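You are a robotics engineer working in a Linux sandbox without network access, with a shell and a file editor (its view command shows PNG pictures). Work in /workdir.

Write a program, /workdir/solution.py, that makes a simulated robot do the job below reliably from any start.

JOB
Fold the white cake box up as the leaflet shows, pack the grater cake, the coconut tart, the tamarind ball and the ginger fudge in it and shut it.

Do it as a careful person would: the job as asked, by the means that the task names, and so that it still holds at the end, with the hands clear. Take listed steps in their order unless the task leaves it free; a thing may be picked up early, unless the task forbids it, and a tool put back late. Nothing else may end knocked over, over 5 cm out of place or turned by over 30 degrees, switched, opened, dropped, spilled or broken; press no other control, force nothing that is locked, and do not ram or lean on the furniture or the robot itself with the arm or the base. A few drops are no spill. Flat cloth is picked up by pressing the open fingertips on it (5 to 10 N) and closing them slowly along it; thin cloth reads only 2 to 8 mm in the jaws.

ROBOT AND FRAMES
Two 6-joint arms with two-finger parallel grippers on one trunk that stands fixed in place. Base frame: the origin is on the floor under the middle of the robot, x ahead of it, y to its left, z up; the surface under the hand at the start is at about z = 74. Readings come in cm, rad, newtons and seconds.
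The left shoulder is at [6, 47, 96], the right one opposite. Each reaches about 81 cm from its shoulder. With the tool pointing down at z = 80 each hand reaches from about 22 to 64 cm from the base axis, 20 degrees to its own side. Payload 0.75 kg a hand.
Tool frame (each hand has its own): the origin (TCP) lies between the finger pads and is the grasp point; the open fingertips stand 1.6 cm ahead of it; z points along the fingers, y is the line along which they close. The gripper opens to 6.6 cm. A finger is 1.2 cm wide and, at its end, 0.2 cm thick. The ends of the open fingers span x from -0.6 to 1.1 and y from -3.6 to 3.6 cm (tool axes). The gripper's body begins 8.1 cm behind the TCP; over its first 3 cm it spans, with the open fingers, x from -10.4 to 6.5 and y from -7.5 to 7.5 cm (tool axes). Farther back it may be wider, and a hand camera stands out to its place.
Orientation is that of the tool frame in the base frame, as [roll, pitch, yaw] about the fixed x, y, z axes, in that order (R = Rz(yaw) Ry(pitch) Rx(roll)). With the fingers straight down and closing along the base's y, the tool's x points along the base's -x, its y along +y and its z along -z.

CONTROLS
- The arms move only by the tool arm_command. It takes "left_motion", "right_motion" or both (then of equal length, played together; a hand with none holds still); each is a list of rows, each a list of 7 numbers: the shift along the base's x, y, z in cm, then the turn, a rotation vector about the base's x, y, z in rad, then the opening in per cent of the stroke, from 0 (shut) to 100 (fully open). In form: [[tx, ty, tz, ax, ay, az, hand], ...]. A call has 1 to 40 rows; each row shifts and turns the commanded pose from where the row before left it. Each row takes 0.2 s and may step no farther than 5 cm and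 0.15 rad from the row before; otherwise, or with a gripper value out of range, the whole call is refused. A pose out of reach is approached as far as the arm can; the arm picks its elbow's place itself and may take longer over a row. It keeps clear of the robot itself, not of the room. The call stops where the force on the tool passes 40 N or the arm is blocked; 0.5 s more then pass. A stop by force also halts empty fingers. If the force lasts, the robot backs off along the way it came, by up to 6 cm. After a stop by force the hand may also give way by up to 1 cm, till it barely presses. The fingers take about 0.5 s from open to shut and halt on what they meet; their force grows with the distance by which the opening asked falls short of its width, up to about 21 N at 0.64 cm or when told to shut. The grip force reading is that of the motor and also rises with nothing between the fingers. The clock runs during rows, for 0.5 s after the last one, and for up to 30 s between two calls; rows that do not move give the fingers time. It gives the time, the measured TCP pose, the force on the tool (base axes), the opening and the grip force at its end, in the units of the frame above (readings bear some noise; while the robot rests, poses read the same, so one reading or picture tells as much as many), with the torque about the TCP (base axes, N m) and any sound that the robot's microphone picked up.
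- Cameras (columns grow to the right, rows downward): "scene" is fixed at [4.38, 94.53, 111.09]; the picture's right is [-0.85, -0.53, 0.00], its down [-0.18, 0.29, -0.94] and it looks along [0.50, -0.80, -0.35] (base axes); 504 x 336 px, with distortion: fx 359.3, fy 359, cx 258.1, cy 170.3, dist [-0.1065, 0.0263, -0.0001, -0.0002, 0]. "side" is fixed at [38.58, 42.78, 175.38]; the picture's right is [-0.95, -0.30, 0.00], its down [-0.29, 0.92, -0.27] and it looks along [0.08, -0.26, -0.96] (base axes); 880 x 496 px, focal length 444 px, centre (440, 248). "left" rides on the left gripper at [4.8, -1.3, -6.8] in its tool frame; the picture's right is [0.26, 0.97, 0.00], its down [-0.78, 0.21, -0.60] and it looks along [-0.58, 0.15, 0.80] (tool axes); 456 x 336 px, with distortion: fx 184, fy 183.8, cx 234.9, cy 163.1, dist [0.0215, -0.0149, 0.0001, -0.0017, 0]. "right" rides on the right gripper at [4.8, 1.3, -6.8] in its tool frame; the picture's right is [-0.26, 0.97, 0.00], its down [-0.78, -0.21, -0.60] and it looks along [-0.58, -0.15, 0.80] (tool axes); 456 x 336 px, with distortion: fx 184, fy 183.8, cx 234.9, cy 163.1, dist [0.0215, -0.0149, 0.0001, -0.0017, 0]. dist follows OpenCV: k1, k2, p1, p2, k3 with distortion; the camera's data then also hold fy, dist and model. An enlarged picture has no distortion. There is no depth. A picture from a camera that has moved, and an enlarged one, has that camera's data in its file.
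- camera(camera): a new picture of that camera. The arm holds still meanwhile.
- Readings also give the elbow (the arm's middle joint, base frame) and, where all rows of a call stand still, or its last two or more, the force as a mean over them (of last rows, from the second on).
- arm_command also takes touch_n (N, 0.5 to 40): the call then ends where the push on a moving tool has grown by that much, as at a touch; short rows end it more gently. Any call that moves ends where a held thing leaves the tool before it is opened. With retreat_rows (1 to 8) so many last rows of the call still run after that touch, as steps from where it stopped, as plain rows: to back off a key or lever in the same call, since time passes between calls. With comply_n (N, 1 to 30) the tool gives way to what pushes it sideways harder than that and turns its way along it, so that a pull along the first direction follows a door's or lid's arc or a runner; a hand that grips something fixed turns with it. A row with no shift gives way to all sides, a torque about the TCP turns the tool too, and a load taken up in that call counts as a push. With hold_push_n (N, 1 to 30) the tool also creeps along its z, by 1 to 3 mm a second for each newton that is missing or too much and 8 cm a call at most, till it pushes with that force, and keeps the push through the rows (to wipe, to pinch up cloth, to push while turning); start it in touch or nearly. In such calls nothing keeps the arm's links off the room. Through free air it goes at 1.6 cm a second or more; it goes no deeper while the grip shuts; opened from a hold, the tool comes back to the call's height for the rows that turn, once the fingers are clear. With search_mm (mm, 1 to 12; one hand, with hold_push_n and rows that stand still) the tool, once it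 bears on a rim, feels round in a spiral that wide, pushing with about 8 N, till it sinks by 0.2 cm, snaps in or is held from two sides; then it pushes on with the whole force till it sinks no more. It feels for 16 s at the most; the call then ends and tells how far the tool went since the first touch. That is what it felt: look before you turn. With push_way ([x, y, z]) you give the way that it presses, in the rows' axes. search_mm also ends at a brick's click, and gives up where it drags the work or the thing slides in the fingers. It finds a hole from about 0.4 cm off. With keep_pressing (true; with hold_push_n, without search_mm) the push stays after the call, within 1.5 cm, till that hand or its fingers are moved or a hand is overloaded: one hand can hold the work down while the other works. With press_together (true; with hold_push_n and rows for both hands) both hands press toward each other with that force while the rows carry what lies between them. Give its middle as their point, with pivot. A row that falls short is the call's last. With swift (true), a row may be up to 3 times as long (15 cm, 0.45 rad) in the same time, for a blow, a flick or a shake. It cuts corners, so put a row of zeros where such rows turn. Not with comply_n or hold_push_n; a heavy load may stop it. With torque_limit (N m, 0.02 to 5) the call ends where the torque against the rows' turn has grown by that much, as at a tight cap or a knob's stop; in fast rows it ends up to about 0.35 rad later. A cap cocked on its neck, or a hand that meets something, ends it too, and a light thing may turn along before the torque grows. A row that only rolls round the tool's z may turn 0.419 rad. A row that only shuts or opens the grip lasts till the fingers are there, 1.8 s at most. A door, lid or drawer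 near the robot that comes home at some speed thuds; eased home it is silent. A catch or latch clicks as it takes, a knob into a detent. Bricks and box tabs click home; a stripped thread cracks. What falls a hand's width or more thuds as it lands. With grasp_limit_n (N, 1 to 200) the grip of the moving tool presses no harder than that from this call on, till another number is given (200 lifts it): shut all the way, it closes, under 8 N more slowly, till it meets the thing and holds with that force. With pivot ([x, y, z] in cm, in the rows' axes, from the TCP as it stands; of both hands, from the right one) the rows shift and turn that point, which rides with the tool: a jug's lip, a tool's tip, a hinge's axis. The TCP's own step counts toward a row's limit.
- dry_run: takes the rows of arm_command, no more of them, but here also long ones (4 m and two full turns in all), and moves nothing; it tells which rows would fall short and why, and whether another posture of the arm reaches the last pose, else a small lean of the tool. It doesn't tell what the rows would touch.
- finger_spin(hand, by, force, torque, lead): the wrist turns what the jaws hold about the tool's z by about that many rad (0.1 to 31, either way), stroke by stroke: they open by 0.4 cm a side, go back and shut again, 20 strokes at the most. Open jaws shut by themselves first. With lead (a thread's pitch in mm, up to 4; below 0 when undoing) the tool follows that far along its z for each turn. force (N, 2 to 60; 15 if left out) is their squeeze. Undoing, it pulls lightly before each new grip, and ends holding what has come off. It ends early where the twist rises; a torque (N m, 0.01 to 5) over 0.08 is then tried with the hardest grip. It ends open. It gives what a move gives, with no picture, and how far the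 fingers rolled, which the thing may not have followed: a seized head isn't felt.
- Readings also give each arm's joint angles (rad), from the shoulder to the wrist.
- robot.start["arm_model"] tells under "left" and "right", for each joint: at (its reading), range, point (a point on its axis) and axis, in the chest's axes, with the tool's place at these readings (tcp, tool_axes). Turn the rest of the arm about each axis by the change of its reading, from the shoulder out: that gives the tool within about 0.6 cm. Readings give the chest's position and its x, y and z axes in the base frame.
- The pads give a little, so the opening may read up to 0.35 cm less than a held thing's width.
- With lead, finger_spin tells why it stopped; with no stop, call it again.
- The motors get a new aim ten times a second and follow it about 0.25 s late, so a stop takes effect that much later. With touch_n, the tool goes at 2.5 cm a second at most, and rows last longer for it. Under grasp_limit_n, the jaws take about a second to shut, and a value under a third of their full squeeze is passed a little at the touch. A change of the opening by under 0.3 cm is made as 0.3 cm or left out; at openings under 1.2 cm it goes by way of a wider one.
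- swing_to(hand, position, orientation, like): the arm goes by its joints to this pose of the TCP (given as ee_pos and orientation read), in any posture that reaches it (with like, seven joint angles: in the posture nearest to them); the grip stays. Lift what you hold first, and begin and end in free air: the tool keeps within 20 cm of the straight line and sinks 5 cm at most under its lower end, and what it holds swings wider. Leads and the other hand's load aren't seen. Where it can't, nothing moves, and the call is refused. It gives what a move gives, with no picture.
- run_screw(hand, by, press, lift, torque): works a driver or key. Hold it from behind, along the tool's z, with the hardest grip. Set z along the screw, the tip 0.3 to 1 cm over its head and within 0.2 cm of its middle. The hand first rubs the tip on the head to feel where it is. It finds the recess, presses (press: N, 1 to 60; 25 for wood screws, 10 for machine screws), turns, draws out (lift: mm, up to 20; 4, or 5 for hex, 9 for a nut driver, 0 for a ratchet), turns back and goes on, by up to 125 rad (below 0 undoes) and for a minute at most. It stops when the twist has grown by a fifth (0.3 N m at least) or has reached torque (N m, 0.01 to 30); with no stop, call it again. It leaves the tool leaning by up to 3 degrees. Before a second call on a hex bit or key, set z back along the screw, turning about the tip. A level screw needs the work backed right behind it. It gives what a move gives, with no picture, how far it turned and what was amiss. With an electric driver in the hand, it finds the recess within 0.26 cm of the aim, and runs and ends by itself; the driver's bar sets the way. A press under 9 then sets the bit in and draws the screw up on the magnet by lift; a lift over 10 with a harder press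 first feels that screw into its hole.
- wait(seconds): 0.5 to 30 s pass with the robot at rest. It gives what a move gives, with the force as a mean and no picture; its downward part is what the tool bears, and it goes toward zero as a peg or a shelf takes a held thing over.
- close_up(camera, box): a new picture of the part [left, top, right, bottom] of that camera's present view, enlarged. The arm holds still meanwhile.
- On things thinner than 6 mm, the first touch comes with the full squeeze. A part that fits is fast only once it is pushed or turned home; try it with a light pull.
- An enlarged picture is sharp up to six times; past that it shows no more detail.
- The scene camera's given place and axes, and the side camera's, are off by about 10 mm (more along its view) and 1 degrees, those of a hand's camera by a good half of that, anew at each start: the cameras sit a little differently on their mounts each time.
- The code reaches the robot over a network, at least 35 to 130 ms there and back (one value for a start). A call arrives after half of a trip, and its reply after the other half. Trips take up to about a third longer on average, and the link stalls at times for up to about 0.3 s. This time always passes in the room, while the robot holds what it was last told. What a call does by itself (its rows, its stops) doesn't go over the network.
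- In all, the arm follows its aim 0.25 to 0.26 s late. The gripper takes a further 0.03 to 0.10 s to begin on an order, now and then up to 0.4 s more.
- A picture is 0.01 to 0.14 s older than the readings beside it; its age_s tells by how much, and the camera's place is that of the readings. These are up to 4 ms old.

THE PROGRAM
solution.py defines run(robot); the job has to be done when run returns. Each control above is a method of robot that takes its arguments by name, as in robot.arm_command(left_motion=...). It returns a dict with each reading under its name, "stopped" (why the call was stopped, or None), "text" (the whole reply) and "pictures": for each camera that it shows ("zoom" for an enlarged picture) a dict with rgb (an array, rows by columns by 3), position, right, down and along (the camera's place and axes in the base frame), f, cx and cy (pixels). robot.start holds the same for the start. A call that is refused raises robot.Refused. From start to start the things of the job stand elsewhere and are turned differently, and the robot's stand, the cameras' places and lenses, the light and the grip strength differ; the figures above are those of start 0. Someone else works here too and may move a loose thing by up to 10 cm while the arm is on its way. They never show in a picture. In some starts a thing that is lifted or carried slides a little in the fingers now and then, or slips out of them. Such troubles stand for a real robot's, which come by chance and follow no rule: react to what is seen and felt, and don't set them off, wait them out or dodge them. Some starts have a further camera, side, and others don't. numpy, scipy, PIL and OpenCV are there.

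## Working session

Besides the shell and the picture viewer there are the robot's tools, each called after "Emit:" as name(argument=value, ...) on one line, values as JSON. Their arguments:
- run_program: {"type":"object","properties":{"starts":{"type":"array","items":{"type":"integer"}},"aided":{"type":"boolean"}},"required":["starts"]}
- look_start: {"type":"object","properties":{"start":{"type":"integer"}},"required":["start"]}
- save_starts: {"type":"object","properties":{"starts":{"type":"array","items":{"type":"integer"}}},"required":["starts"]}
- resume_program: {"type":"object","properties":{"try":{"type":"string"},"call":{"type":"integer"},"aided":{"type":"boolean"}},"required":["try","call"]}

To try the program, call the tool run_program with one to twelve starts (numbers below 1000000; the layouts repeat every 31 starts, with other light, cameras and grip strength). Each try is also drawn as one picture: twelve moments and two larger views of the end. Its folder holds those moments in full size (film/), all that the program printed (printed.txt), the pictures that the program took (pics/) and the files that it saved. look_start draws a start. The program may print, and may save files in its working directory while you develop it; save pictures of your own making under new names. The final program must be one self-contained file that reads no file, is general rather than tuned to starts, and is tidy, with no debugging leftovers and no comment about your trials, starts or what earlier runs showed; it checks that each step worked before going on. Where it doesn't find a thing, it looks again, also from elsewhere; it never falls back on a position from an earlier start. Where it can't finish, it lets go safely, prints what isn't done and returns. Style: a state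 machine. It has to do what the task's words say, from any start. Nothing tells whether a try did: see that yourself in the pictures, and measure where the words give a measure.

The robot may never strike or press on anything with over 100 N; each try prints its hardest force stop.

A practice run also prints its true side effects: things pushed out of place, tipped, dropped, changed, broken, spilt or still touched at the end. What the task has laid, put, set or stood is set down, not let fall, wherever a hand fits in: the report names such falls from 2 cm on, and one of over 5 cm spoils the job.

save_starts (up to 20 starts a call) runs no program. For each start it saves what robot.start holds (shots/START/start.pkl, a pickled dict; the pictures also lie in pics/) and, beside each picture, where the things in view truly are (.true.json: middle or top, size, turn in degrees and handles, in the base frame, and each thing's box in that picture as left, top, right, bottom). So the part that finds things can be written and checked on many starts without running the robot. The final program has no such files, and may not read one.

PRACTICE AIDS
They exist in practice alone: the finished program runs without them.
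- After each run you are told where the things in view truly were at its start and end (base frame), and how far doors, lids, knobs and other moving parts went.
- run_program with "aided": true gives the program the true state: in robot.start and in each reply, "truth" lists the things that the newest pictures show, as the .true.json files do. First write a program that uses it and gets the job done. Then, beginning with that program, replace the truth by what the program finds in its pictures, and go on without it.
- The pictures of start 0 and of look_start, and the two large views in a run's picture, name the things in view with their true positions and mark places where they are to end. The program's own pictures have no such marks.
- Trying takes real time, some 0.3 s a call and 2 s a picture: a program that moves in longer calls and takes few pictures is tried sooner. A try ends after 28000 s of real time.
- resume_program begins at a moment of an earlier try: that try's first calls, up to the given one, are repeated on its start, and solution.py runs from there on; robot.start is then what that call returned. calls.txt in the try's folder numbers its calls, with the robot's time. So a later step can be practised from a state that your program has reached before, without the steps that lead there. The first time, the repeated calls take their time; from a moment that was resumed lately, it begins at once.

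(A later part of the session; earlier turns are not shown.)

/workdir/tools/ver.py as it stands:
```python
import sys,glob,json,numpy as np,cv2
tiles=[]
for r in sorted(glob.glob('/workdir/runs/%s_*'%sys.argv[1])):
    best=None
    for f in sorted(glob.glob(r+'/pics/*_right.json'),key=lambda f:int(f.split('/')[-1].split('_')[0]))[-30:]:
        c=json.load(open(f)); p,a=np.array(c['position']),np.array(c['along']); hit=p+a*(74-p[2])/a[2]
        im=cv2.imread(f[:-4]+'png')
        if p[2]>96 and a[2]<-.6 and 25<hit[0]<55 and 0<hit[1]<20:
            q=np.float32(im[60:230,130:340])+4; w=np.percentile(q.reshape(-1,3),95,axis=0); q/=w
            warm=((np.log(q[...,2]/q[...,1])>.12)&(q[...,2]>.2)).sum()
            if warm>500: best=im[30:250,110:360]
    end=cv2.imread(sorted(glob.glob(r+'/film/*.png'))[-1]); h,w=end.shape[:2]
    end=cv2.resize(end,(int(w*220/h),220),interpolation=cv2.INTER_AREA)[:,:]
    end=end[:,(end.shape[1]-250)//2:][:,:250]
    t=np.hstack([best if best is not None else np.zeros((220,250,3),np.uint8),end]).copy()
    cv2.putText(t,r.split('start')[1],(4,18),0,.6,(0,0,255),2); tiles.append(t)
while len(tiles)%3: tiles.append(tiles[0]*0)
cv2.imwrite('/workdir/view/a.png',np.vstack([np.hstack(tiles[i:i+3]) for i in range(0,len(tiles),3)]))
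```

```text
truly, at the start (base frame, cm): white cake box middle [51.1, 35.1, 74.1], turned -6.0 degrees; grater cake middle [54.3, -12.4, 75.5], turned 119.0 degrees; white cake box inside top [51.1, 35.3, 74.3], turned -6.0 degrees; coconut tart middle [51.0, -5.2, 75.4], turned 115.0 degrees; tamarind ball middle [46.7, -15.9, 75.7], turned 115.0 degrees; ginger fudge middle [43.4, -8.7, 75.4], turned -165.0 degrees; white cake box left front ear middle [39.4, 25.0, 74.1], turned to -0.0 degrees (shut 90.0, open 0.0); white cake box inner wall middle [49.3, 18.5, 74.1], turned to 0.0 degrees (shut 90.0, open 0.0); white cake box wall top middle [49.6, 21.3, 74.1], turned to -0.0 degrees (shut 90.0, open 0.0); cooling tray middle [48.9, -10.6, 74.6], turned 115.0 degrees; white cake box front wall middle [49.9, 24.0, 74.1], turned to -0.0 degrees (shut 90.0, open 0.0); white cake box left side middle [40.5, 36.2, 74.1], turned to 0.0 degrees (shut 90.0, open 0.0); white cake box right front ear middle [60.5, 22.8, 74.1], turned to -0.0 degrees (shut 90.0, open 0.0); white cake box left back ear middle [41.7, 47.2, 74.1], turned to 0.0 degrees (shut 90.0, open 0.0); white cake box right side middle [61.6, 34.0, 74.1], turned to 0.0 degrees (shut 90.0, open 0.0); white cake box back wall middle [52.2, 46.2, 74.1], turned to -0.0 degrees (shut 90.0, open 0.0)
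truly, at the end (base frame, cm): white cake box middle [40.0, 11.7, 74.1], turned -11.0 degrees; white cake box inside top [40.0, 11.8, 74.3], turned -11.0 degrees; white cake box left back ear middle [36.2, 20.9, 76.6], turned to 89.4 degrees (shut 90.0, open 0.0); cooling tray middle [49.2, -9.7, 74.6], turned 113.0 degrees; white cake box wall top middle [38.4, 3.5, 79.1], turned to 86.8 degrees (shut 90.0, open 0.0); white cake box back wall middle [41.6, 20.3, 76.6], turned to 87.8 degrees (shut 90.0, open 0.0); white cake box front wall middle [38.3, 3.1, 76.6], turned to 89.4 degrees (shut 90.0, open 0.0); white cake box inner wall middle [38.5, 3.8, 76.7], turned to 92.4 degrees (shut 90.0, open 0.0); white cake box lid flap middle [38.5, 4.3, 76.4], turned to 85.2 degrees (shut 90.0, open 0.0); white cake box left lid wing middle [32.9, 13.5, 76.8], turned to 102.0 degrees (shut 90.0, open 0.0); white cake box lid middle [40.1, 12.3, 78.7], turned to 94.6 degrees (shut 90.0, open 0.0); white cake box left side middle [31.9, 13.2, 76.6], turned to 89.6 degrees (shut 90.0, open 0.0); white cake box right lid wing middle [47.2, 10.7, 76.8], turned to 101.7 degrees (shut 90.0, open 0.0); white cake box right side middle [48.0, 10.1, 76.6], turned to 89.6 degrees (shut 90.0, open 0.0)
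truly, parts that move: white cake box left front ear turns from 90 (shut) to 0 (open) degrees: -0 at the start, -33.9 to 157.1 on the way, 89.6 at the end; white cake box inner wall turns from 90 (shut) to 0 (open) degrees: 0 at the start, -13.5 to 109.3 on the way, 92.4 at the end; white cake box wall top turns from 90 (shut) to 0 (open) degrees: -0 at the start, -5.7 to 97.5 on the way, 86.8 at the end; white cake box front wall turns from 90 (shut) to 0 (open) degrees: -0 at the start, -4.8 to 91.4 on the way, 89.4 at the end; white cake box left side turns from 90 (shut) to 0 (open) degrees: 0 at the start, 0 to 149.7 on the way, 89.6 at the end; white cake box right front ear turns from 90 (shut) to 0 (open) degrees: -0 at the start, -25.9 to 156.5 on the way, 89.6 at the end; white cake box left back ear turns from 90 (shut) to 0 (open) degrees: 0 at the start, -34.4 to 156.8 on the way, 89.4 at the end; white cake box right side turns from 90 (shut) to 0 (open) degrees: 0 at the start, 0 to 147.3 on the way, 89.6 at the end
The box is folded, packed and shut.

start 1023: the program ran to its end; ended at 952 s after 647 calls; force stops 0; side effects: none; picture: runs/215_start1023/film.png
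truly, at the start (base frame, cm): white cake box middle [41.0, 19.7, 74.1], turned 17.0 degrees; grater cake middle [44.9, -8.3, 75.5], turned -69.0 degrees; white cake box inside top [41.0, 19.9, 74.3], turned 17.0 degrees; coconut tart middle [47.3, -15.9, 75.4], turned -73.0 degrees; tamarind ball middle [53.0, -5.8, 75.7], turned -73.0 degrees; ginger fudge middle [55.3, -13.4, 75.4], turned 7.0 degrees; white cake box left side middle [30.9, 16.7, 74.1], turned to 0.0 degrees (shut 90.0, open 0.0); white cake box front wall middle [44.2, 9.1, 74.1], turned to -0.0 degrees (shut 90.0, open 0.0); white cake box back wall middle [37.9, 30.4, 74.1], turned to -0.0 degrees (shut 90.0, open 0.0); white cake box left front ear middle [34.1, 5.9, 74.1], turned to -0.0 degrees (shut 90.0, open 0.0); white cake box left back ear middle [27.7, 27.3, 74.1], turned to 0.0 degrees (shut 90.0, open 0.0); white cake box wall top middle [45.0, 6.4, 74.1], turned to -0.0 degrees (shut 90.0, open 0.0); white cake box right side middle [51.2, 22.8, 74.1], turned to 0.0 degrees (shut 90.0, open 0.0); white cake box inner wall middle [45.8, 3.8, 74.1], turned to 0.0 degrees (shut 90.0, open 0.0); white cake box right front ear middle [54.4, 12.0, 74.1], turned to -0.0 degrees (shut 90.0, open 0.0); white cake box right back ear middle [48.0, 33.4, 74.1], turned to 0.0 degrees (shut 90.0, open 0.0)
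truly, at the end (base frame, cm): white cake box middle [36.6, 12.4, 74.1], turned -11.0 degrees; grater cake middle [40.4, 13.5, 75.4], turned -12.0 degrees; white cake box inside top [36.7, 12.6, 74.3], turned -11.0 degrees; coconut tart middle [33.2, 9.8, 75.3], turned -45.0 degrees; tamarind ball middle [39.0, 8.3, 75.6], turned -46.0 degrees; ginger fudge middle [34.0, 15.0, 75.3], turned 78.0 degrees; white cake box left back ear middle [33.0, 21.6, 76.6], turned to 89.4 degrees (shut 90.0, open 0.0); cooling tray middle [50.1, -10.8, 74.6], turned -73.0 degrees; white cake box back wall middle [38.4, 21.0, 76.6], turned to 87.6 degrees (shut 90.0, open 0.0); white cake box wall top middle [35.0, 4.2, 79.1], turned to 87.7 degrees (shut 90.0, open 0.0); white cake box right front ear middle [40.1, 3.2, 76.6], turned to 89.6 degrees (shut 90.0, open 0.0); white cake box front wall middle [34.9, 3.9, 76.6], turned to 89.4 degrees (shut 90.0, open 0.0); white cake box right back ear middle [43.6, 19.5, 76.6], turned to 89.4 degrees (shut 90.0, open 0.0); white cake box inner wall middle [35.1, 4.6, 76.7], turned to 91.5 degrees (shut 90.0, open 0.0); white cake box lid flap middle [35.2, 5.0, 76.4], turned to 85.0 degrees (shut 90.0, open 0.0); white cake box lid middle [36.8, 13.1, 78.7], turned to 94.7 degrees (shut 90.0, open 0.0)
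truly, parts that move: white cake box left side turns from 90 (shut) to 0 (open) degrees: 0 at the start, 0 to 151.5 on the way, 89.7 at the end; white cake box front wall turns from 90 (shut) to 0 (open) degrees: -0 at the start, -4.3 to 90.6 on the way, 89.4 at the end; white cake box back wall turns from 90 (shut) to 0 (open) degrees: -0 at the start, -2.9 to 90.5 on the way, 87.6 at the end; white cake box left front ear turns from 90 (shut) to 0 (open) degrees: -0 at the start, -40.6 to 157.7 on the way, 89.6 at the end; white cake box left back ear turns from 90 (shut) to 0 (open) degrees: 0 at the start, -41.1 to 156.6 on the way, 89.4 at the end; white cake box wall top turns from 90 (shut) to 0 (open) degrees: -0 at the start, -6.2 to 97.1 on the way, 87.7 at the end; white cake box right side turns from 90 (shut) to 0 (open) degrees: 0 at the start, 0 to 148.1 on the way, 89.6 at the end; white cake box inner wall turns from 90 (shut) to 0 (open) degrees: 0 at the start, -12.6 to 107.1 on the way, 91.5 at the end
pack grater cake: the grater cake has been moved
The box is folded, packed and shut.

start 1024: the program ran to its end; ended at 1549 s after 1055 calls; force stops 0; side effects: none; picture: runs/215_start1024/film.png
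truly, at the start (base frame, cm): white cake box middle [51.3, 27.0, 74.1], turned 15.0 degrees; grater cake middle [50.0, -5.6, 75.5], turned 148.0 degrees; white cake box inside top [51.2, 27.2, 74.3], turned 15.0 degrees; coconut tart middle [43.5, -0.9, 75.4], turned 144.0 degrees; tamarind ball middle [45.1, -12.4, 75.7], turned 144.0 degrees; ginger fudge middle [38.6, -7.7, 75.4], turned -136.0 degrees; white cake box left side middle [41.0, 24.3, 74.1], turned to 0.0 degrees (shut 90.0, open 0.0); cooling tray middle [44.3, -6.7, 74.6], turned 144.0 degrees; white cake box left front ear middle [44.0, 13.4, 74.1], turned to -0.0 degrees (shut 90.0, open 0.0); white cake box left back ear middle [38.1, 35.0, 74.1], turned to 0.0 degrees (shut 90.0, open 0.0); white cake box front wall middle [54.2, 16.3, 74.1], turned to -0.0 degrees (shut 90.0, open 0.0); white cake box back wall middle [48.4, 37.8, 74.1], turned to -0.0 degrees (shut 90.0, open 0.0); white cake box wall top middle [54.9, 13.6, 74.1], turned to -0.0 degrees (shut 90.0, open 0.0); white cake box inner wall middle [55.6, 11.0, 74.1], turned to 0.0 degrees (shut 90.0, open 0.0); white cake box right side middle [61.5, 29.8, 74.1], turned to 0.0 degrees (shut 90.0, open 0.0); white cake box left lid wing middle [36.2, 45.8, 74.1], turned to 0.0 degrees (shut 90.0, open 0.0)
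truly, at the end (base frame, cm): white cake box middle [39.7, 17.9, 74.1], turned -11.0 degrees; white cake box inside top [39.8, 18.1, 74.3], turned -11.0 degrees; white cake box back wall middle [41.3, 26.5, 76.6], turned to 87.6 degrees (shut 90.0, open 0.0); cooling tray middle [44.7, -6.7, 74.6], turned 143.0 degrees; white cake box lid middle [39.9, 18.6, 78.7], turned to 94.7 degrees (shut 90.0, open 0.0); white cake box left lid wing middle [32.6, 19.7, 76.8], turned to 101.8 degrees (shut 90.0, open 0.0); white cake box right back ear middle [46.6, 25.1, 76.6], turned to 89.4 degrees (shut 90.0, open 0.0); white cake box left side middle [31.7, 19.4, 76.6], turned to 89.6 degrees (shut 90.0, open 0.0); white cake box right lid wing middle [47.1, 17.0, 76.8], turned to 100.0 degrees (shut 90.0, open 0.0); white cake box right side middle [47.8, 16.4, 76.6], turned to 89.7 degrees (shut 90.0, open 0.0); white cake box wall top middle [38.2, 9.7, 79.1], turned to 81.5 degrees (shut 90.0, open 0.0); white cake box front wall middle [38.1, 9.4, 76.6], turned to 89.5 degrees (shut 90.0, open 0.0); white cake box lid flap middle [38.3, 10.5, 76.4], turned to 85.1 degrees (shut 90.0, open 0.0); white cake box inner wall middle [38.3, 10.0, 76.7], turned to 97.6 degrees (shut 90.0, open 0.0)
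truly, parts that move: white cake box left side turns from 90 (shut) to 0 (open) degrees: 0 at the start, 0 to 148.1 on the way, 89.6 at the end; white cake box left front ear turns from 90 (shut) to 0 (open) degrees: -0 at the start, -27.8 to 160.2 on the way, 89.6 at the end; white cake box left back ear turns from 90 (shut) to 0 (open) degrees: 0 at the start, -27.8 to 157 on the way, 89.7 at the end; white cake box front wall turns from 90 (shut) to 0 (open) degrees: -0 at the start, -4.2 to 90.6 on the way, 89.5 at the end; white cake box back wall turns from 90 (shut) to 0 (open) degrees: -0 at the start, -3.4 to 90.5 on the way, 87.6 at the end; white cake box wall top turns from 90 (shut) to 0 (open) degrees: -0 at the start, -6.7 to 97.3 on the way, 81.5 at the end; white cake box inner wall turns from 90 (shut) to 0 (open) degrees: 0 at the start, -11.6 to 110 on the way, 97.6 at the end; white cake box right side turns from 90 (shut) to 0 (open) degrees: 0 at the start, 0 to 147.6 on the way, 89.7 at the end
take_front: the front edge was missed
take_front: the front edge was missed
take_front: the box keeps moving
take_front: the box keeps moving
take_front: the front edge was missed
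take_front: the front edge was missed
take_front: the box keeps moving
pack grater cake: the grater cake is not in the hand
pack grater cake: the grater cake is not in the hand
pack grater cake: the grater cake is not in the hand
The box is folded, packed and shut.

start 1028: the program ran to its end; ended at 1059 s after 718 calls; force stops 0; side effects: none; picture: runs/215_start1028/film.png
truly, at the start (base frame, cm): white cake box middle [53.5, 33.5, 74.1], turned 160.0 degrees; grater cake middle [57.3, -8.4, 75.5], turned -126.0 degrees; white cake box inside top [53.5, 33.3, 74.3], turned 160.0 degrees; coconut tart middle [52.2, -14.6, 75.4], turned -130.0 degrees; tamarind ball middle [63.7, -13.8, 75.7], turned -130.0 degrees; ginger fudge middle [58.6, -20.0, 75.4], turned -50.0 degrees; white cake box right lid wing middle [37.0, 16.0, 74.1], turned to 0.0 degrees (shut 90.0, open 0.0); cracked valve middle [37.0, -63.0, 75.0], turned -90.0 degrees; white cake box right back ear middle [39.8, 26.7, 74.1], turned to 0.0 degrees (shut 90.0, open 0.0); white cake box lid middle [46.1, 13.1, 74.1], turned to 0.0 degrees (shut 90.0, open 0.0); new valve middle [45.0, -72.0, 75.0], turned -90.0 degrees; white cake box back wall middle [49.7, 23.0, 74.1], turned to -0.0 degrees (shut 90.0, open 0.0); white cake box lid flap middle [42.7, 3.5, 74.1], turned to 0.0 degrees (shut 90.0, open 0.0); white cake box right side middle [43.5, 37.1, 74.1], turned to 0.0 degrees (shut 90.0, open 0.0); white cake box left lid wing middle [55.0, 9.5, 74.1], turned to 0.0 degrees (shut 90.0, open 0.0); white cake box left back ear middle [59.7, 19.5, 74.1], turned to 0.0 degrees (shut 90.0, open 0.0)
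truly, at the end (base frame, cm): white cake box middle [40.1, 10.8, 74.1], turned -11.0 degrees; grater cake middle [43.7, 12.7, 75.4], turned -100.0 degrees; white cake box inside top [40.1, 11.0, 74.3], turned -11.0 degrees; coconut tart middle [36.6, 7.9, 75.3], turned -101.0 degrees; tamarind ball middle [42.6, 6.5, 75.6], turned -70.0 degrees; ginger fudge middle [37.8, 14.3, 75.3], turned -12.0 degrees; white cake box wall top middle [38.5, 2.6, 79.1], turned to 82.4 degrees (shut 90.0, open 0.0); white cake box left back ear middle [36.4, 20.1, 76.6], turned to 89.4 degrees (shut 90.0, open 0.0); white cake box front wall middle [38.5, 2.3, 76.6], turned to 89.5 degrees (shut 90.0, open 0.0); white cake box inner wall middle [38.6, 3.0, 76.7], turned to 96.7 degrees (shut 90.0, open 0.0); white cake box right front ear middle [43.7, 1.6, 76.6], turned to 89.6 degrees (shut 90.0, open 0.0); white cake box back wall middle [41.8, 19.4, 76.6], turned to 87.6 degrees (shut 90.0, open 0.0); white cake box left front ear middle [33.4, 3.7, 76.6], turned to 89.6 degrees (shut 90.0, open 0.0); white cake box lid flap middle [38.7, 3.5, 76.4], turned to 85.0 degrees (shut 90.0, open 0.0); cooling tray middle [58.0, -14.2, 74.6], turned -130.0 degrees; white cake box right back ear middle [47.0, 18.0, 76.6], turned to 89.5 degrees (shut 90.0, open 0.0)
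truly, parts that move: white cake box right lid wing turns from 90 (shut) to 0 (open) degrees: 0 at the start, 0 to 166.6 on the way, 98.6 at the end; white cake box right back ear turns from 90 (shut) to 0 (open) degrees: 0 at the start, -27.8 to 160.5 on the way, 89.5 at the end; white cake box lid turns from 90 (shut) to 0 (open) degrees: 0 at the start, -1.8 to 94.7 on the way, 94.7 at the end; white cake box back wall turns from 90 (shut) to 0 (open) degrees: -0 at the start, -2.7 to 90.5 on the way, 87.6 at the end; white cake box lid flap turns from 90 (shut) to 0 (open) degrees: 0 at the start, -0.1 to 121.7 on the way, 85 at the end; white cake box right side turns from 90 (shut) to 0 (open) degrees: 0 at the start, -0.1 to 148.1 on the way, 89.6 at the end; white cake box left lid wing turns from 90 (shut) to 0 (open) degrees: 0 at the start, 0 to 172 on the way, 102 at the end; white cake box left back ear turns from 90 (shut) to 0 (open) degrees: 0 at the start, -69.7 to 157.8 on the way, 89.4 at the end
The box is folded, packed and shut.

start 1030: the program ran to its end; ended at 1031 s after 697 calls; force stops 0; side effects: none; picture: runs/215_start1030/film.png
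truly, at the start (base frame, cm): white cake box middle [51.6, 25.9, 74.1], turned 1.0 degrees; grater cake middle [45.7, -9.5, 75.5], turned -9.0 degrees; white cake box inside top [51.6, 26.1, 74.3], turned 1.0 degrees; coconut tart middle [53.5, -11.2, 75.4], turned -13.0 degrees; tamarind ball middle [47.6, -1.3, 75.7], turned -13.0 degrees; ginger fudge middle [55.4, -3.0, 75.4], turned 67.0 degrees; white cake box left front ear middle [41.2, 14.6, 74.1], turned to -0.0 degrees (shut 90.0, open 0.0); white cake box left side middle [41.0, 25.8, 74.1], turned to 0.0 degrees (shut 90.0, open 0.0); white cake box front wall middle [51.8, 14.8, 74.1], turned to -0.0 degrees (shut 90.0, open 0.0); new valve middle [50.0, -62.0, 75.0], turned -90.0 degrees; white cake box wall top middle [51.8, 12.0, 74.1], turned to -0.0 degrees (shut 90.0, open 0.0); cracked valve middle [42.0, -53.0, 75.0], turned -90.0 degrees; white cake box left back ear middle [40.9, 36.9, 74.1], turned to 0.0 degrees (shut 90.0, open 0.0); white cake box inner wall middle [51.8, 9.3, 74.1], turned to 0.0 degrees (shut 90.0, open 0.0); pump head plate middle [43.0, -87.0, 74.6], turned -90.0 degrees; white cake box back wall middle [51.5, 37.0, 74.1], turned to -0.0 degrees (shut 90.0, open 0.0)
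truly, at the end (base frame, cm): white cake box middle [45.3, 15.8, 74.1], turned -12.0 degrees; white cake box inside top [45.3, 16.0, 74.3], turned -12.0 degrees; white cake box left back ear middle [41.7, 25.1, 76.6], turned to 89.5 degrees (shut 90.0, open 0.0); white cake box back wall middle [47.1, 24.4, 76.6], turned to 87.6 degrees (shut 90.0, open 0.0); white cake box left lid wing middle [38.3, 17.8, 76.8], turned to 102.0 degrees (shut 90.0, open 0.0); cooling tray middle [50.0, -6.2, 74.6], turned -13.0 degrees; white cake box left side middle [37.3, 17.5, 76.6], turned to 89.6 degrees (shut 90.0, open 0.0); white cake box lid middle [45.5, 16.5, 78.7], turned to 94.7 degrees (shut 90.0, open 0.0); white cake box wall top middle [43.6, 7.6, 79.1], turned to 88.2 degrees (shut 90.0, open 0.0); white cake box front wall middle [43.5, 7.3, 76.6], turned to 89.4 degrees (shut 90.0, open 0.0); white cake box inner wall middle [43.7, 8.0, 76.7], turned to 90.9 degrees (shut 90.0, open 0.0); white cake box lid flap middle [43.8, 8.4, 76.4], turned to 85.0 degrees (shut 90.0, open 0.0); white cake box right lid wing middle [52.6, 14.7, 76.8], turned to 101.8 degrees (shut 90.0, open 0.0); white cake box right side middle [53.3, 14.1, 76.6], turned to 89.9 degrees (shut 90.0, open 0.0); cracked valve middle [42.0, -53.0, 75.0], turned -90.0 degrees
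truly, parts that move: white cake box left front ear turns from 90 (shut) to 0 (open) degrees: -0 at the start, -30 to 157.9 on the way, 89.6 at the end; white cake box left side turns from 90 (shut) to 0 (open) degrees: 0 at the start, 0 to 148.7 on the way, 89.6 at the end; white cake box front wall turns from 90 (shut) to 0 (open) degrees: -0 at the start, -3.4 to 91.2 on the way, 89.4 at the end; white cake box wall top turns from 90 (shut) to 0 (open) degrees: -0 at the start, -4.7 to 97.4 on the way, 88.2 at the end; white cake box left back ear turns from 90 (shut) to 0 (open) degrees: 0 at the start, -30.5 to 156.7 on the way, 89.5 at the end; white cake box inner wall turns from 90 (shut) to 0 (open) degrees: 0 at the start, -12.8 to 109.6 on the way, 90.9 at the end; white cake box back wall turns from 90 (shut) to 0 (open) degrees: -0 at the start, -2.7 to 90.5 on the way, 87.6 at the end; white cake box right front ear turns from 90 (shut) to 0 (open) degrees: -0 at the start, -30.9 to 158 on the way, 89.6 at the end
The box is folded, packed and shut.

start 1038: the program ran to its end; ended at 1006 s after 661 calls; force stops 0; side effects: none; picture: runs/215_start1038/film.png
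truly, at the start (base frame, cm): white cake box middle [45.3, 21.4, 74.1], turned -8.0 degrees; grater cake middle [56.7, -7.9, 75.5], turned -102.0 degrees; white cake box inside top [45.3, 21.6, 74.3], turned -8.0 degrees; coconut tart middle [54.5, -15.6, 75.4], turned -106.0 degrees; tamarind ball middle [64.8, -10.2, 75.7], turned -106.0 degrees; ginger fudge middle [62.6, -17.9, 75.4], turned -26.0 degrees; white cake box left side middle [34.8, 22.9, 74.1], turned to 0.0 degrees (shut 90.0, open 0.0); white cake box left front ear middle [33.3, 11.7, 74.1], turned to -0.0 degrees (shut 90.0, open 0.0); white cake box front wall middle [43.8, 10.4, 74.1], turned to -0.0 degrees (shut 90.0, open 0.0); white cake box wall top middle [43.4, 7.6, 74.1], turned to -0.0 degrees (shut 90.0, open 0.0); white cake box left back ear middle [36.3, 33.8, 74.1], turned to 0.0 degrees (shut 90.0, open 0.0); white cake box back wall middle [46.8, 32.5, 74.1], turned to -0.0 degrees (shut 90.0, open 0.0); white cake box inner wall middle [43.0, 4.9, 74.1], turned to 0.0 degrees (shut 90.0, open 0.0); cracked valve middle [37.0, -63.0, 75.0], turned -90.0 degrees; white cake box right side middle [55.8, 20.0, 74.1], turned to 0.0 degrees (shut 90.0, open 0.0); new valve middle [45.0, -72.0, 75.0], turned -90.0 degrees
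truly, at the end (base frame, cm): white cake box middle [39.4, 10.1, 74.1], turned -13.0 degrees; white cake box inside top [39.5, 10.3, 74.3], turned -13.0 degrees; white cake box wall top middle [37.5, 2.0, 79.1], turned to 86.5 degrees (shut 90.0, open 0.0); white cake box front wall middle [37.4, 1.7, 76.6], turned to 89.4 degrees (shut 90.0, open 0.0); white cake box back wall middle [41.5, 18.7, 76.6], turned to 87.6 degrees (shut 90.0, open 0.0); white cake box inner wall middle [37.6, 2.4, 76.7], turned to 92.6 degrees (shut 90.0, open 0.0); white cake box lid flap middle [37.7, 2.8, 76.4], turned to 85.0 degrees (shut 90.0, open 0.0); white cake box left lid wing middle [32.4, 12.3, 76.8], turned to 100.9 degrees (shut 90.0, open 0.0); cooling tray middle [59.0, -14.0, 74.6], turned -106.0 degrees; white cake box lid middle [39.6, 10.8, 78.7], turned to 94.7 degrees (shut 90.0, open 0.0); white cake box left side middle [31.5, 12.0, 76.6], turned to 89.7 degrees (shut 90.0, open 0.0); white cake box right side middle [47.4, 8.2, 76.6], turned to 89.8 degrees (shut 90.0, open 0.0); white cake box right lid wing middle [46.6, 8.9, 76.8], turned to 102.1 degrees (shut 90.0, open 0.0)
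truly, parts that move: white cake box left side turns from 90 (shut) to 0 (open) degrees: 0 at the start, 0 to 152.8 on the way, 89.7 at the end; white cake box left front ear turns from 90 (shut) to 0 (open) degrees: -0 at the start, -45.7 to 156.4 on the way, 89.6 at the end; white cake box front wall turns from 90 (shut) to 0 (open) degrees: -0 at the start, -7.3 to 90.8 on the way, 89.4 at the end; white cake box wall top turns from 90 (shut) to 0 (open) degrees: -0 at the start, -4.9 to 97.3 on the way, 86.5 at the end; white cake box left back ear turns from 90 (shut) to 0 (open) degrees: 0 at the start, -46.2 to 157.6 on the way, 89.4 at the end; white cake box back wall turns from 90 (shut) to 0 (open) degrees: -0 at the start, -2.7 to 90.5 on the way, 87.6 at the end; white cake box inner wall turns from 90 (shut) to 0 (open) degrees: 0 at the start, -12.2 to 109.8 on the way, 92.6 at the end; white cake box right side turns from 90 (shut) to 0 (open) degrees: 0 at the start, 0 to 149.3 on the way, 89.8 at the end
The box is folded, packed and shut.
```

```bash
cd /workdir && cmp solution.py /tmp/final_b.py && echo same && wc -l solution.py && python3 tools/ver.py 215 && ls view | head; cat runs/215_start1024/printed.txt | head -80
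```

```text
same
1996 solution.py
111_start0.pkl
111_start6.pkl
a.png
b.png
cal0.pkl
found.pkl
m_left.png
m_right.png
m_scene.png
m_side.png
take_front: the front edge was missed
take_front: the front edge was missed
take_front: the box keeps moving
take_front: the box keeps moving
take_front: the front edge was missed
take_front: the front edge was missed
take_front: the box keeps moving
pack grater cake: the grater cake is not in the hand
pack grater cake: the grater cake is not in the hand
pack grater cake: the grater cake is not in the hand
The box is folded, packed and shut.
```

View /workdir/view/a.png

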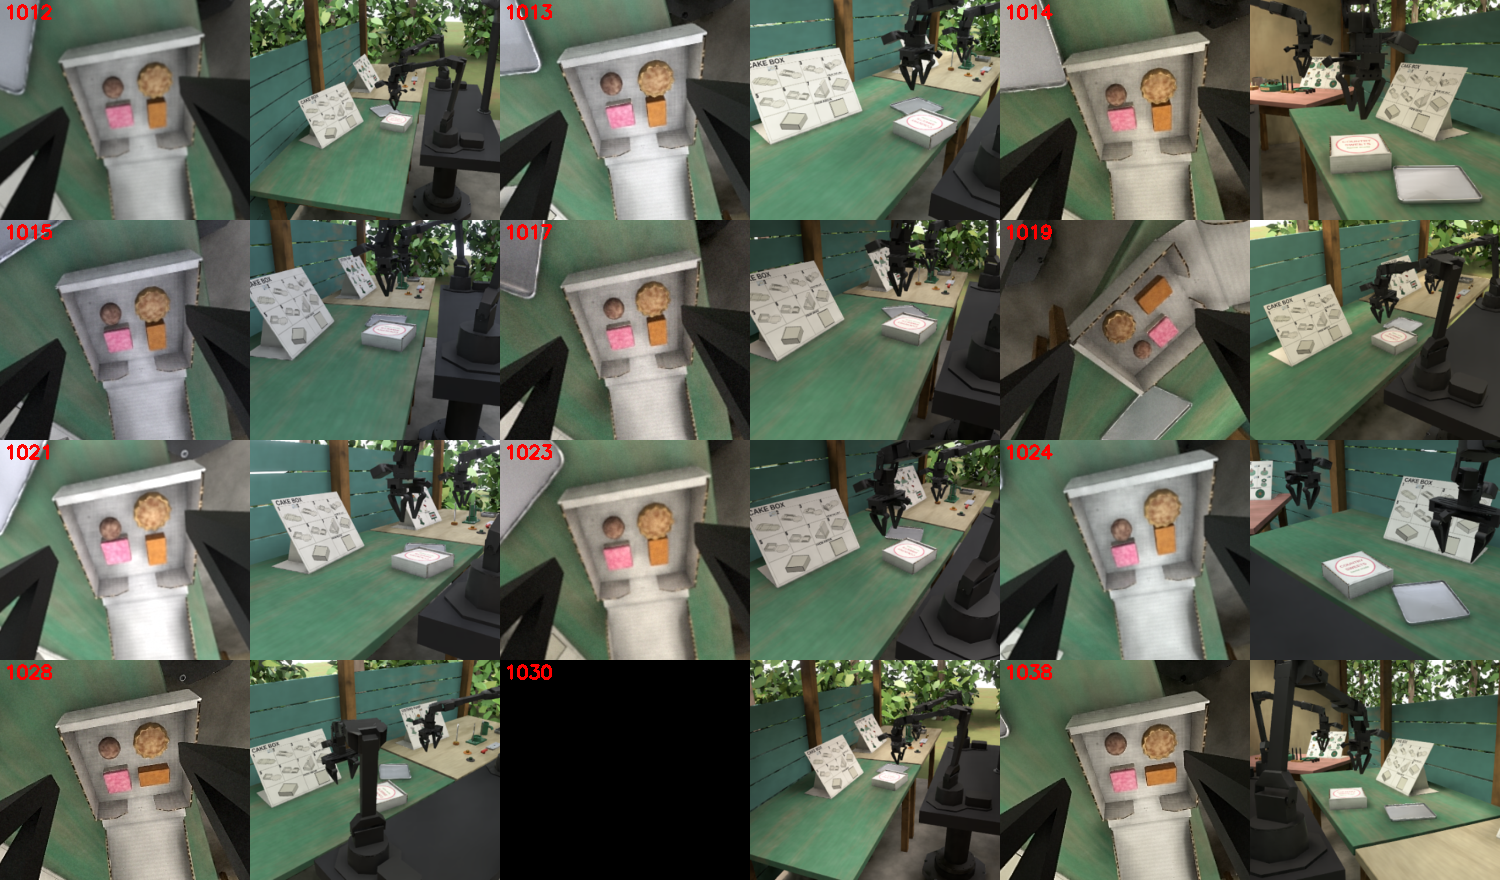

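```bash
cd /workdir && cat tools/ver.py; ls runs/215_start1024; ls runs/215_start1024/pics | wc -l; ls src exp tools
```

```text
import sys,glob,json,numpy as np,cv2
tiles=[]
for r in sorted(glob.glob('/workdir/runs/%s_*'%sys.argv[1])):
    best=None
    for f in sorted(glob.glob(r+'/pics/*_right.json'),key=lambda f:int(f.split('/')[-1].split('_')[0]))[-30:]:
        c=json.load(open(f)); p,a=np.array(c['position']),np.array(c['along']); hit=p+a*(74-p[2])/a[2]
        im=cv2.imread(f[:-4]+'png')
        if p[2]>96 and a[2]<-.6 and 25<hit[0]<55 and 0<hit[1]<20:
            q=np.float32(im[60:230,130:340])+4; w=np.percentile(q.reshape(-1,3),95,axis=0); q/=w
            warm=((np.log(q[...,2]/q[...,1])>.12)&(q[...,2]>.2)).sum()
            if warm>500: best=im[30:250,110:360]
    end=cv2.imread(sorted(glob.glob(r+'/film/*.png'))[-1]); h,w=end.shape[:2]
    end=cv2.resize(end,(int(w*220/h),220),interpolation=cv2.INTER_AREA)[:,:]
    end=end[:,(end.shape[1]-250)//2:][:,:250]
    t=np.hstack([best if best is not None else np.zeros((220,250,3),np.uint8),end]).copy()
    cv2.putText(t,r.split('start')[1],(4,18),0,.6,(0,0,255),2); tiles.append(t)
while len(tiles)%3: tiles.append(tiles[0]*0)
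cv2.imwrite('/workdir/view/a.png',np.vstack([np.hstack(tiles[i:i+3]) for i in range(0,len(tiles),3)]))
calls.txt
film
film.png
pics
printed.txt
solution.py
922
exp:
all.py
arm.py
core_old.py
crease_back.py
crease_old.py
dbg.py
dbg2.py
e1.py
e10.py
e11.py
e12.py
e13.py
e14.py
e15.py
e16.py
e17.py
e18.py
e19.py
e2.py
e20.py
e21.py
e22.py
e23.py
e24.py
e25.py
e26.py
e27.py
e28.py
e29.py
e3.py
e30.py
e31.py
e32.py
e33.py
e34.py
e35.py
e36.py
e37.py
e38.py
e39.py
e4.py
e40.py
e41.py
e42.py
e43.py
e44.py
e45.py
e46.py
e47.py
e48.py
e49.py
e5.py
e50.py
e51.py
e52.py
e53.py
e54.py
e55.py
e56.py
e57.py
e58.py
e59.py
e6.py
e60.py
e61.py
e62.py
e63.py
e64.py
e65.py
e66.py
e67.py
e68.py
e69.py
e7.py
e70.py
e71.py
e72.py
e73.py
e74.py
e75.py
e76.py
e77.py
e78.py
e79.py
e8.py
e9.py
k5.py
kin.py
lib.py
mix.py
model0.py
ns.py
ops.py
ops2.py
ops2_old.py
p1.py
p2.py
r1.py
r2.py
s1.py
s10.py
s2.py
s3.py
s4.py
s5.py
s6.py
s7.py
s8.py
s9.py
t1.py

src:
bench.py
box.py
core.py
head.py
job.py
machine.py
room.py
sight.py
ways.py

tools:
ar.py
arm.py
cal.py
ck.py
edges.py
f1.py
fr.py
fr2.py
fr3.py
hist.py
hy.py
hy2.py
k1.py
k2.py
k3.py
k4.py
layouts.py
mont.py
o2.sh
off.py
out.sh
pics.py
pk.py
plan1.py
plan2.py
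plan3.py
pv.py
reach.py
rep.py
s1.py
s3.sh
show.py
st.py
st1.py
st2.py
sub.py
sw.py
sw2.py
sw3.py
t1.py
t2.py
t3.py
t4.py
t5.py
t6.py
topview.py
v0.py
v1.py
var.py
ver.py
```

```bash
cd /workdir && python3 - <<'E'
import glob,json,cv2,numpy as np
r='runs/215_start1030'
fs=sorted(glob.glob(r+'/pics/*.png'),key=lambda f:int(f.split('/')[-1].split('_')[0]))
fs=[f for f in fs if 'right' in f or 'left' in f][-40:]
t=[]
for f in fs:
    im=cv2.resize(cv2.imread(f),(182,134)); cv2.putText(im,f.split('/')[-1][:-4],(2,12),0,.4,(0,0,255),1); t.append(im)
cv2.imwrite('view/b.png',np.vstack([np.hstack(t[i:i+8]) for i in range(0,40,8)]))
E
wc -l src/*; cat mk.sh final.sh exp/all.py
```

```text
   126 src/bench.py
    97 src/box.py
   300 src/core.py
     6 src/head.py
   531 src/job.py
   249 src/machine.py
   127 src/room.py
   343 src/sight.py
   217 src/ways.py
  1996 total
#!/bin/bash
# mk.sh script.py [run call]
cd /workdir && { cat src/core.py src/box.py src/sight.py src/room.py src/ways.py src/bench.py src/job.py src/machine.py exp/dbg2.py "$1"; 
if [ -n "$2" ]; then python3 -c "
import pickle,glob
print('STATE=%r'%pickle.load(open(glob.glob('runs/$2*/states.pkl')[0],'rb'))[$3])"; fi; } > solution.py && python3 -m py_compile solution.py
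#!/bin/bash
cd /workdir && cat src/head.py src/core.py src/box.py src/sight.py src/room.py src/ways.py src/bench.py src/job.py src/machine.py > solution.py && python3 -m py_compile solution.py
def script(j):
    j.run()
```

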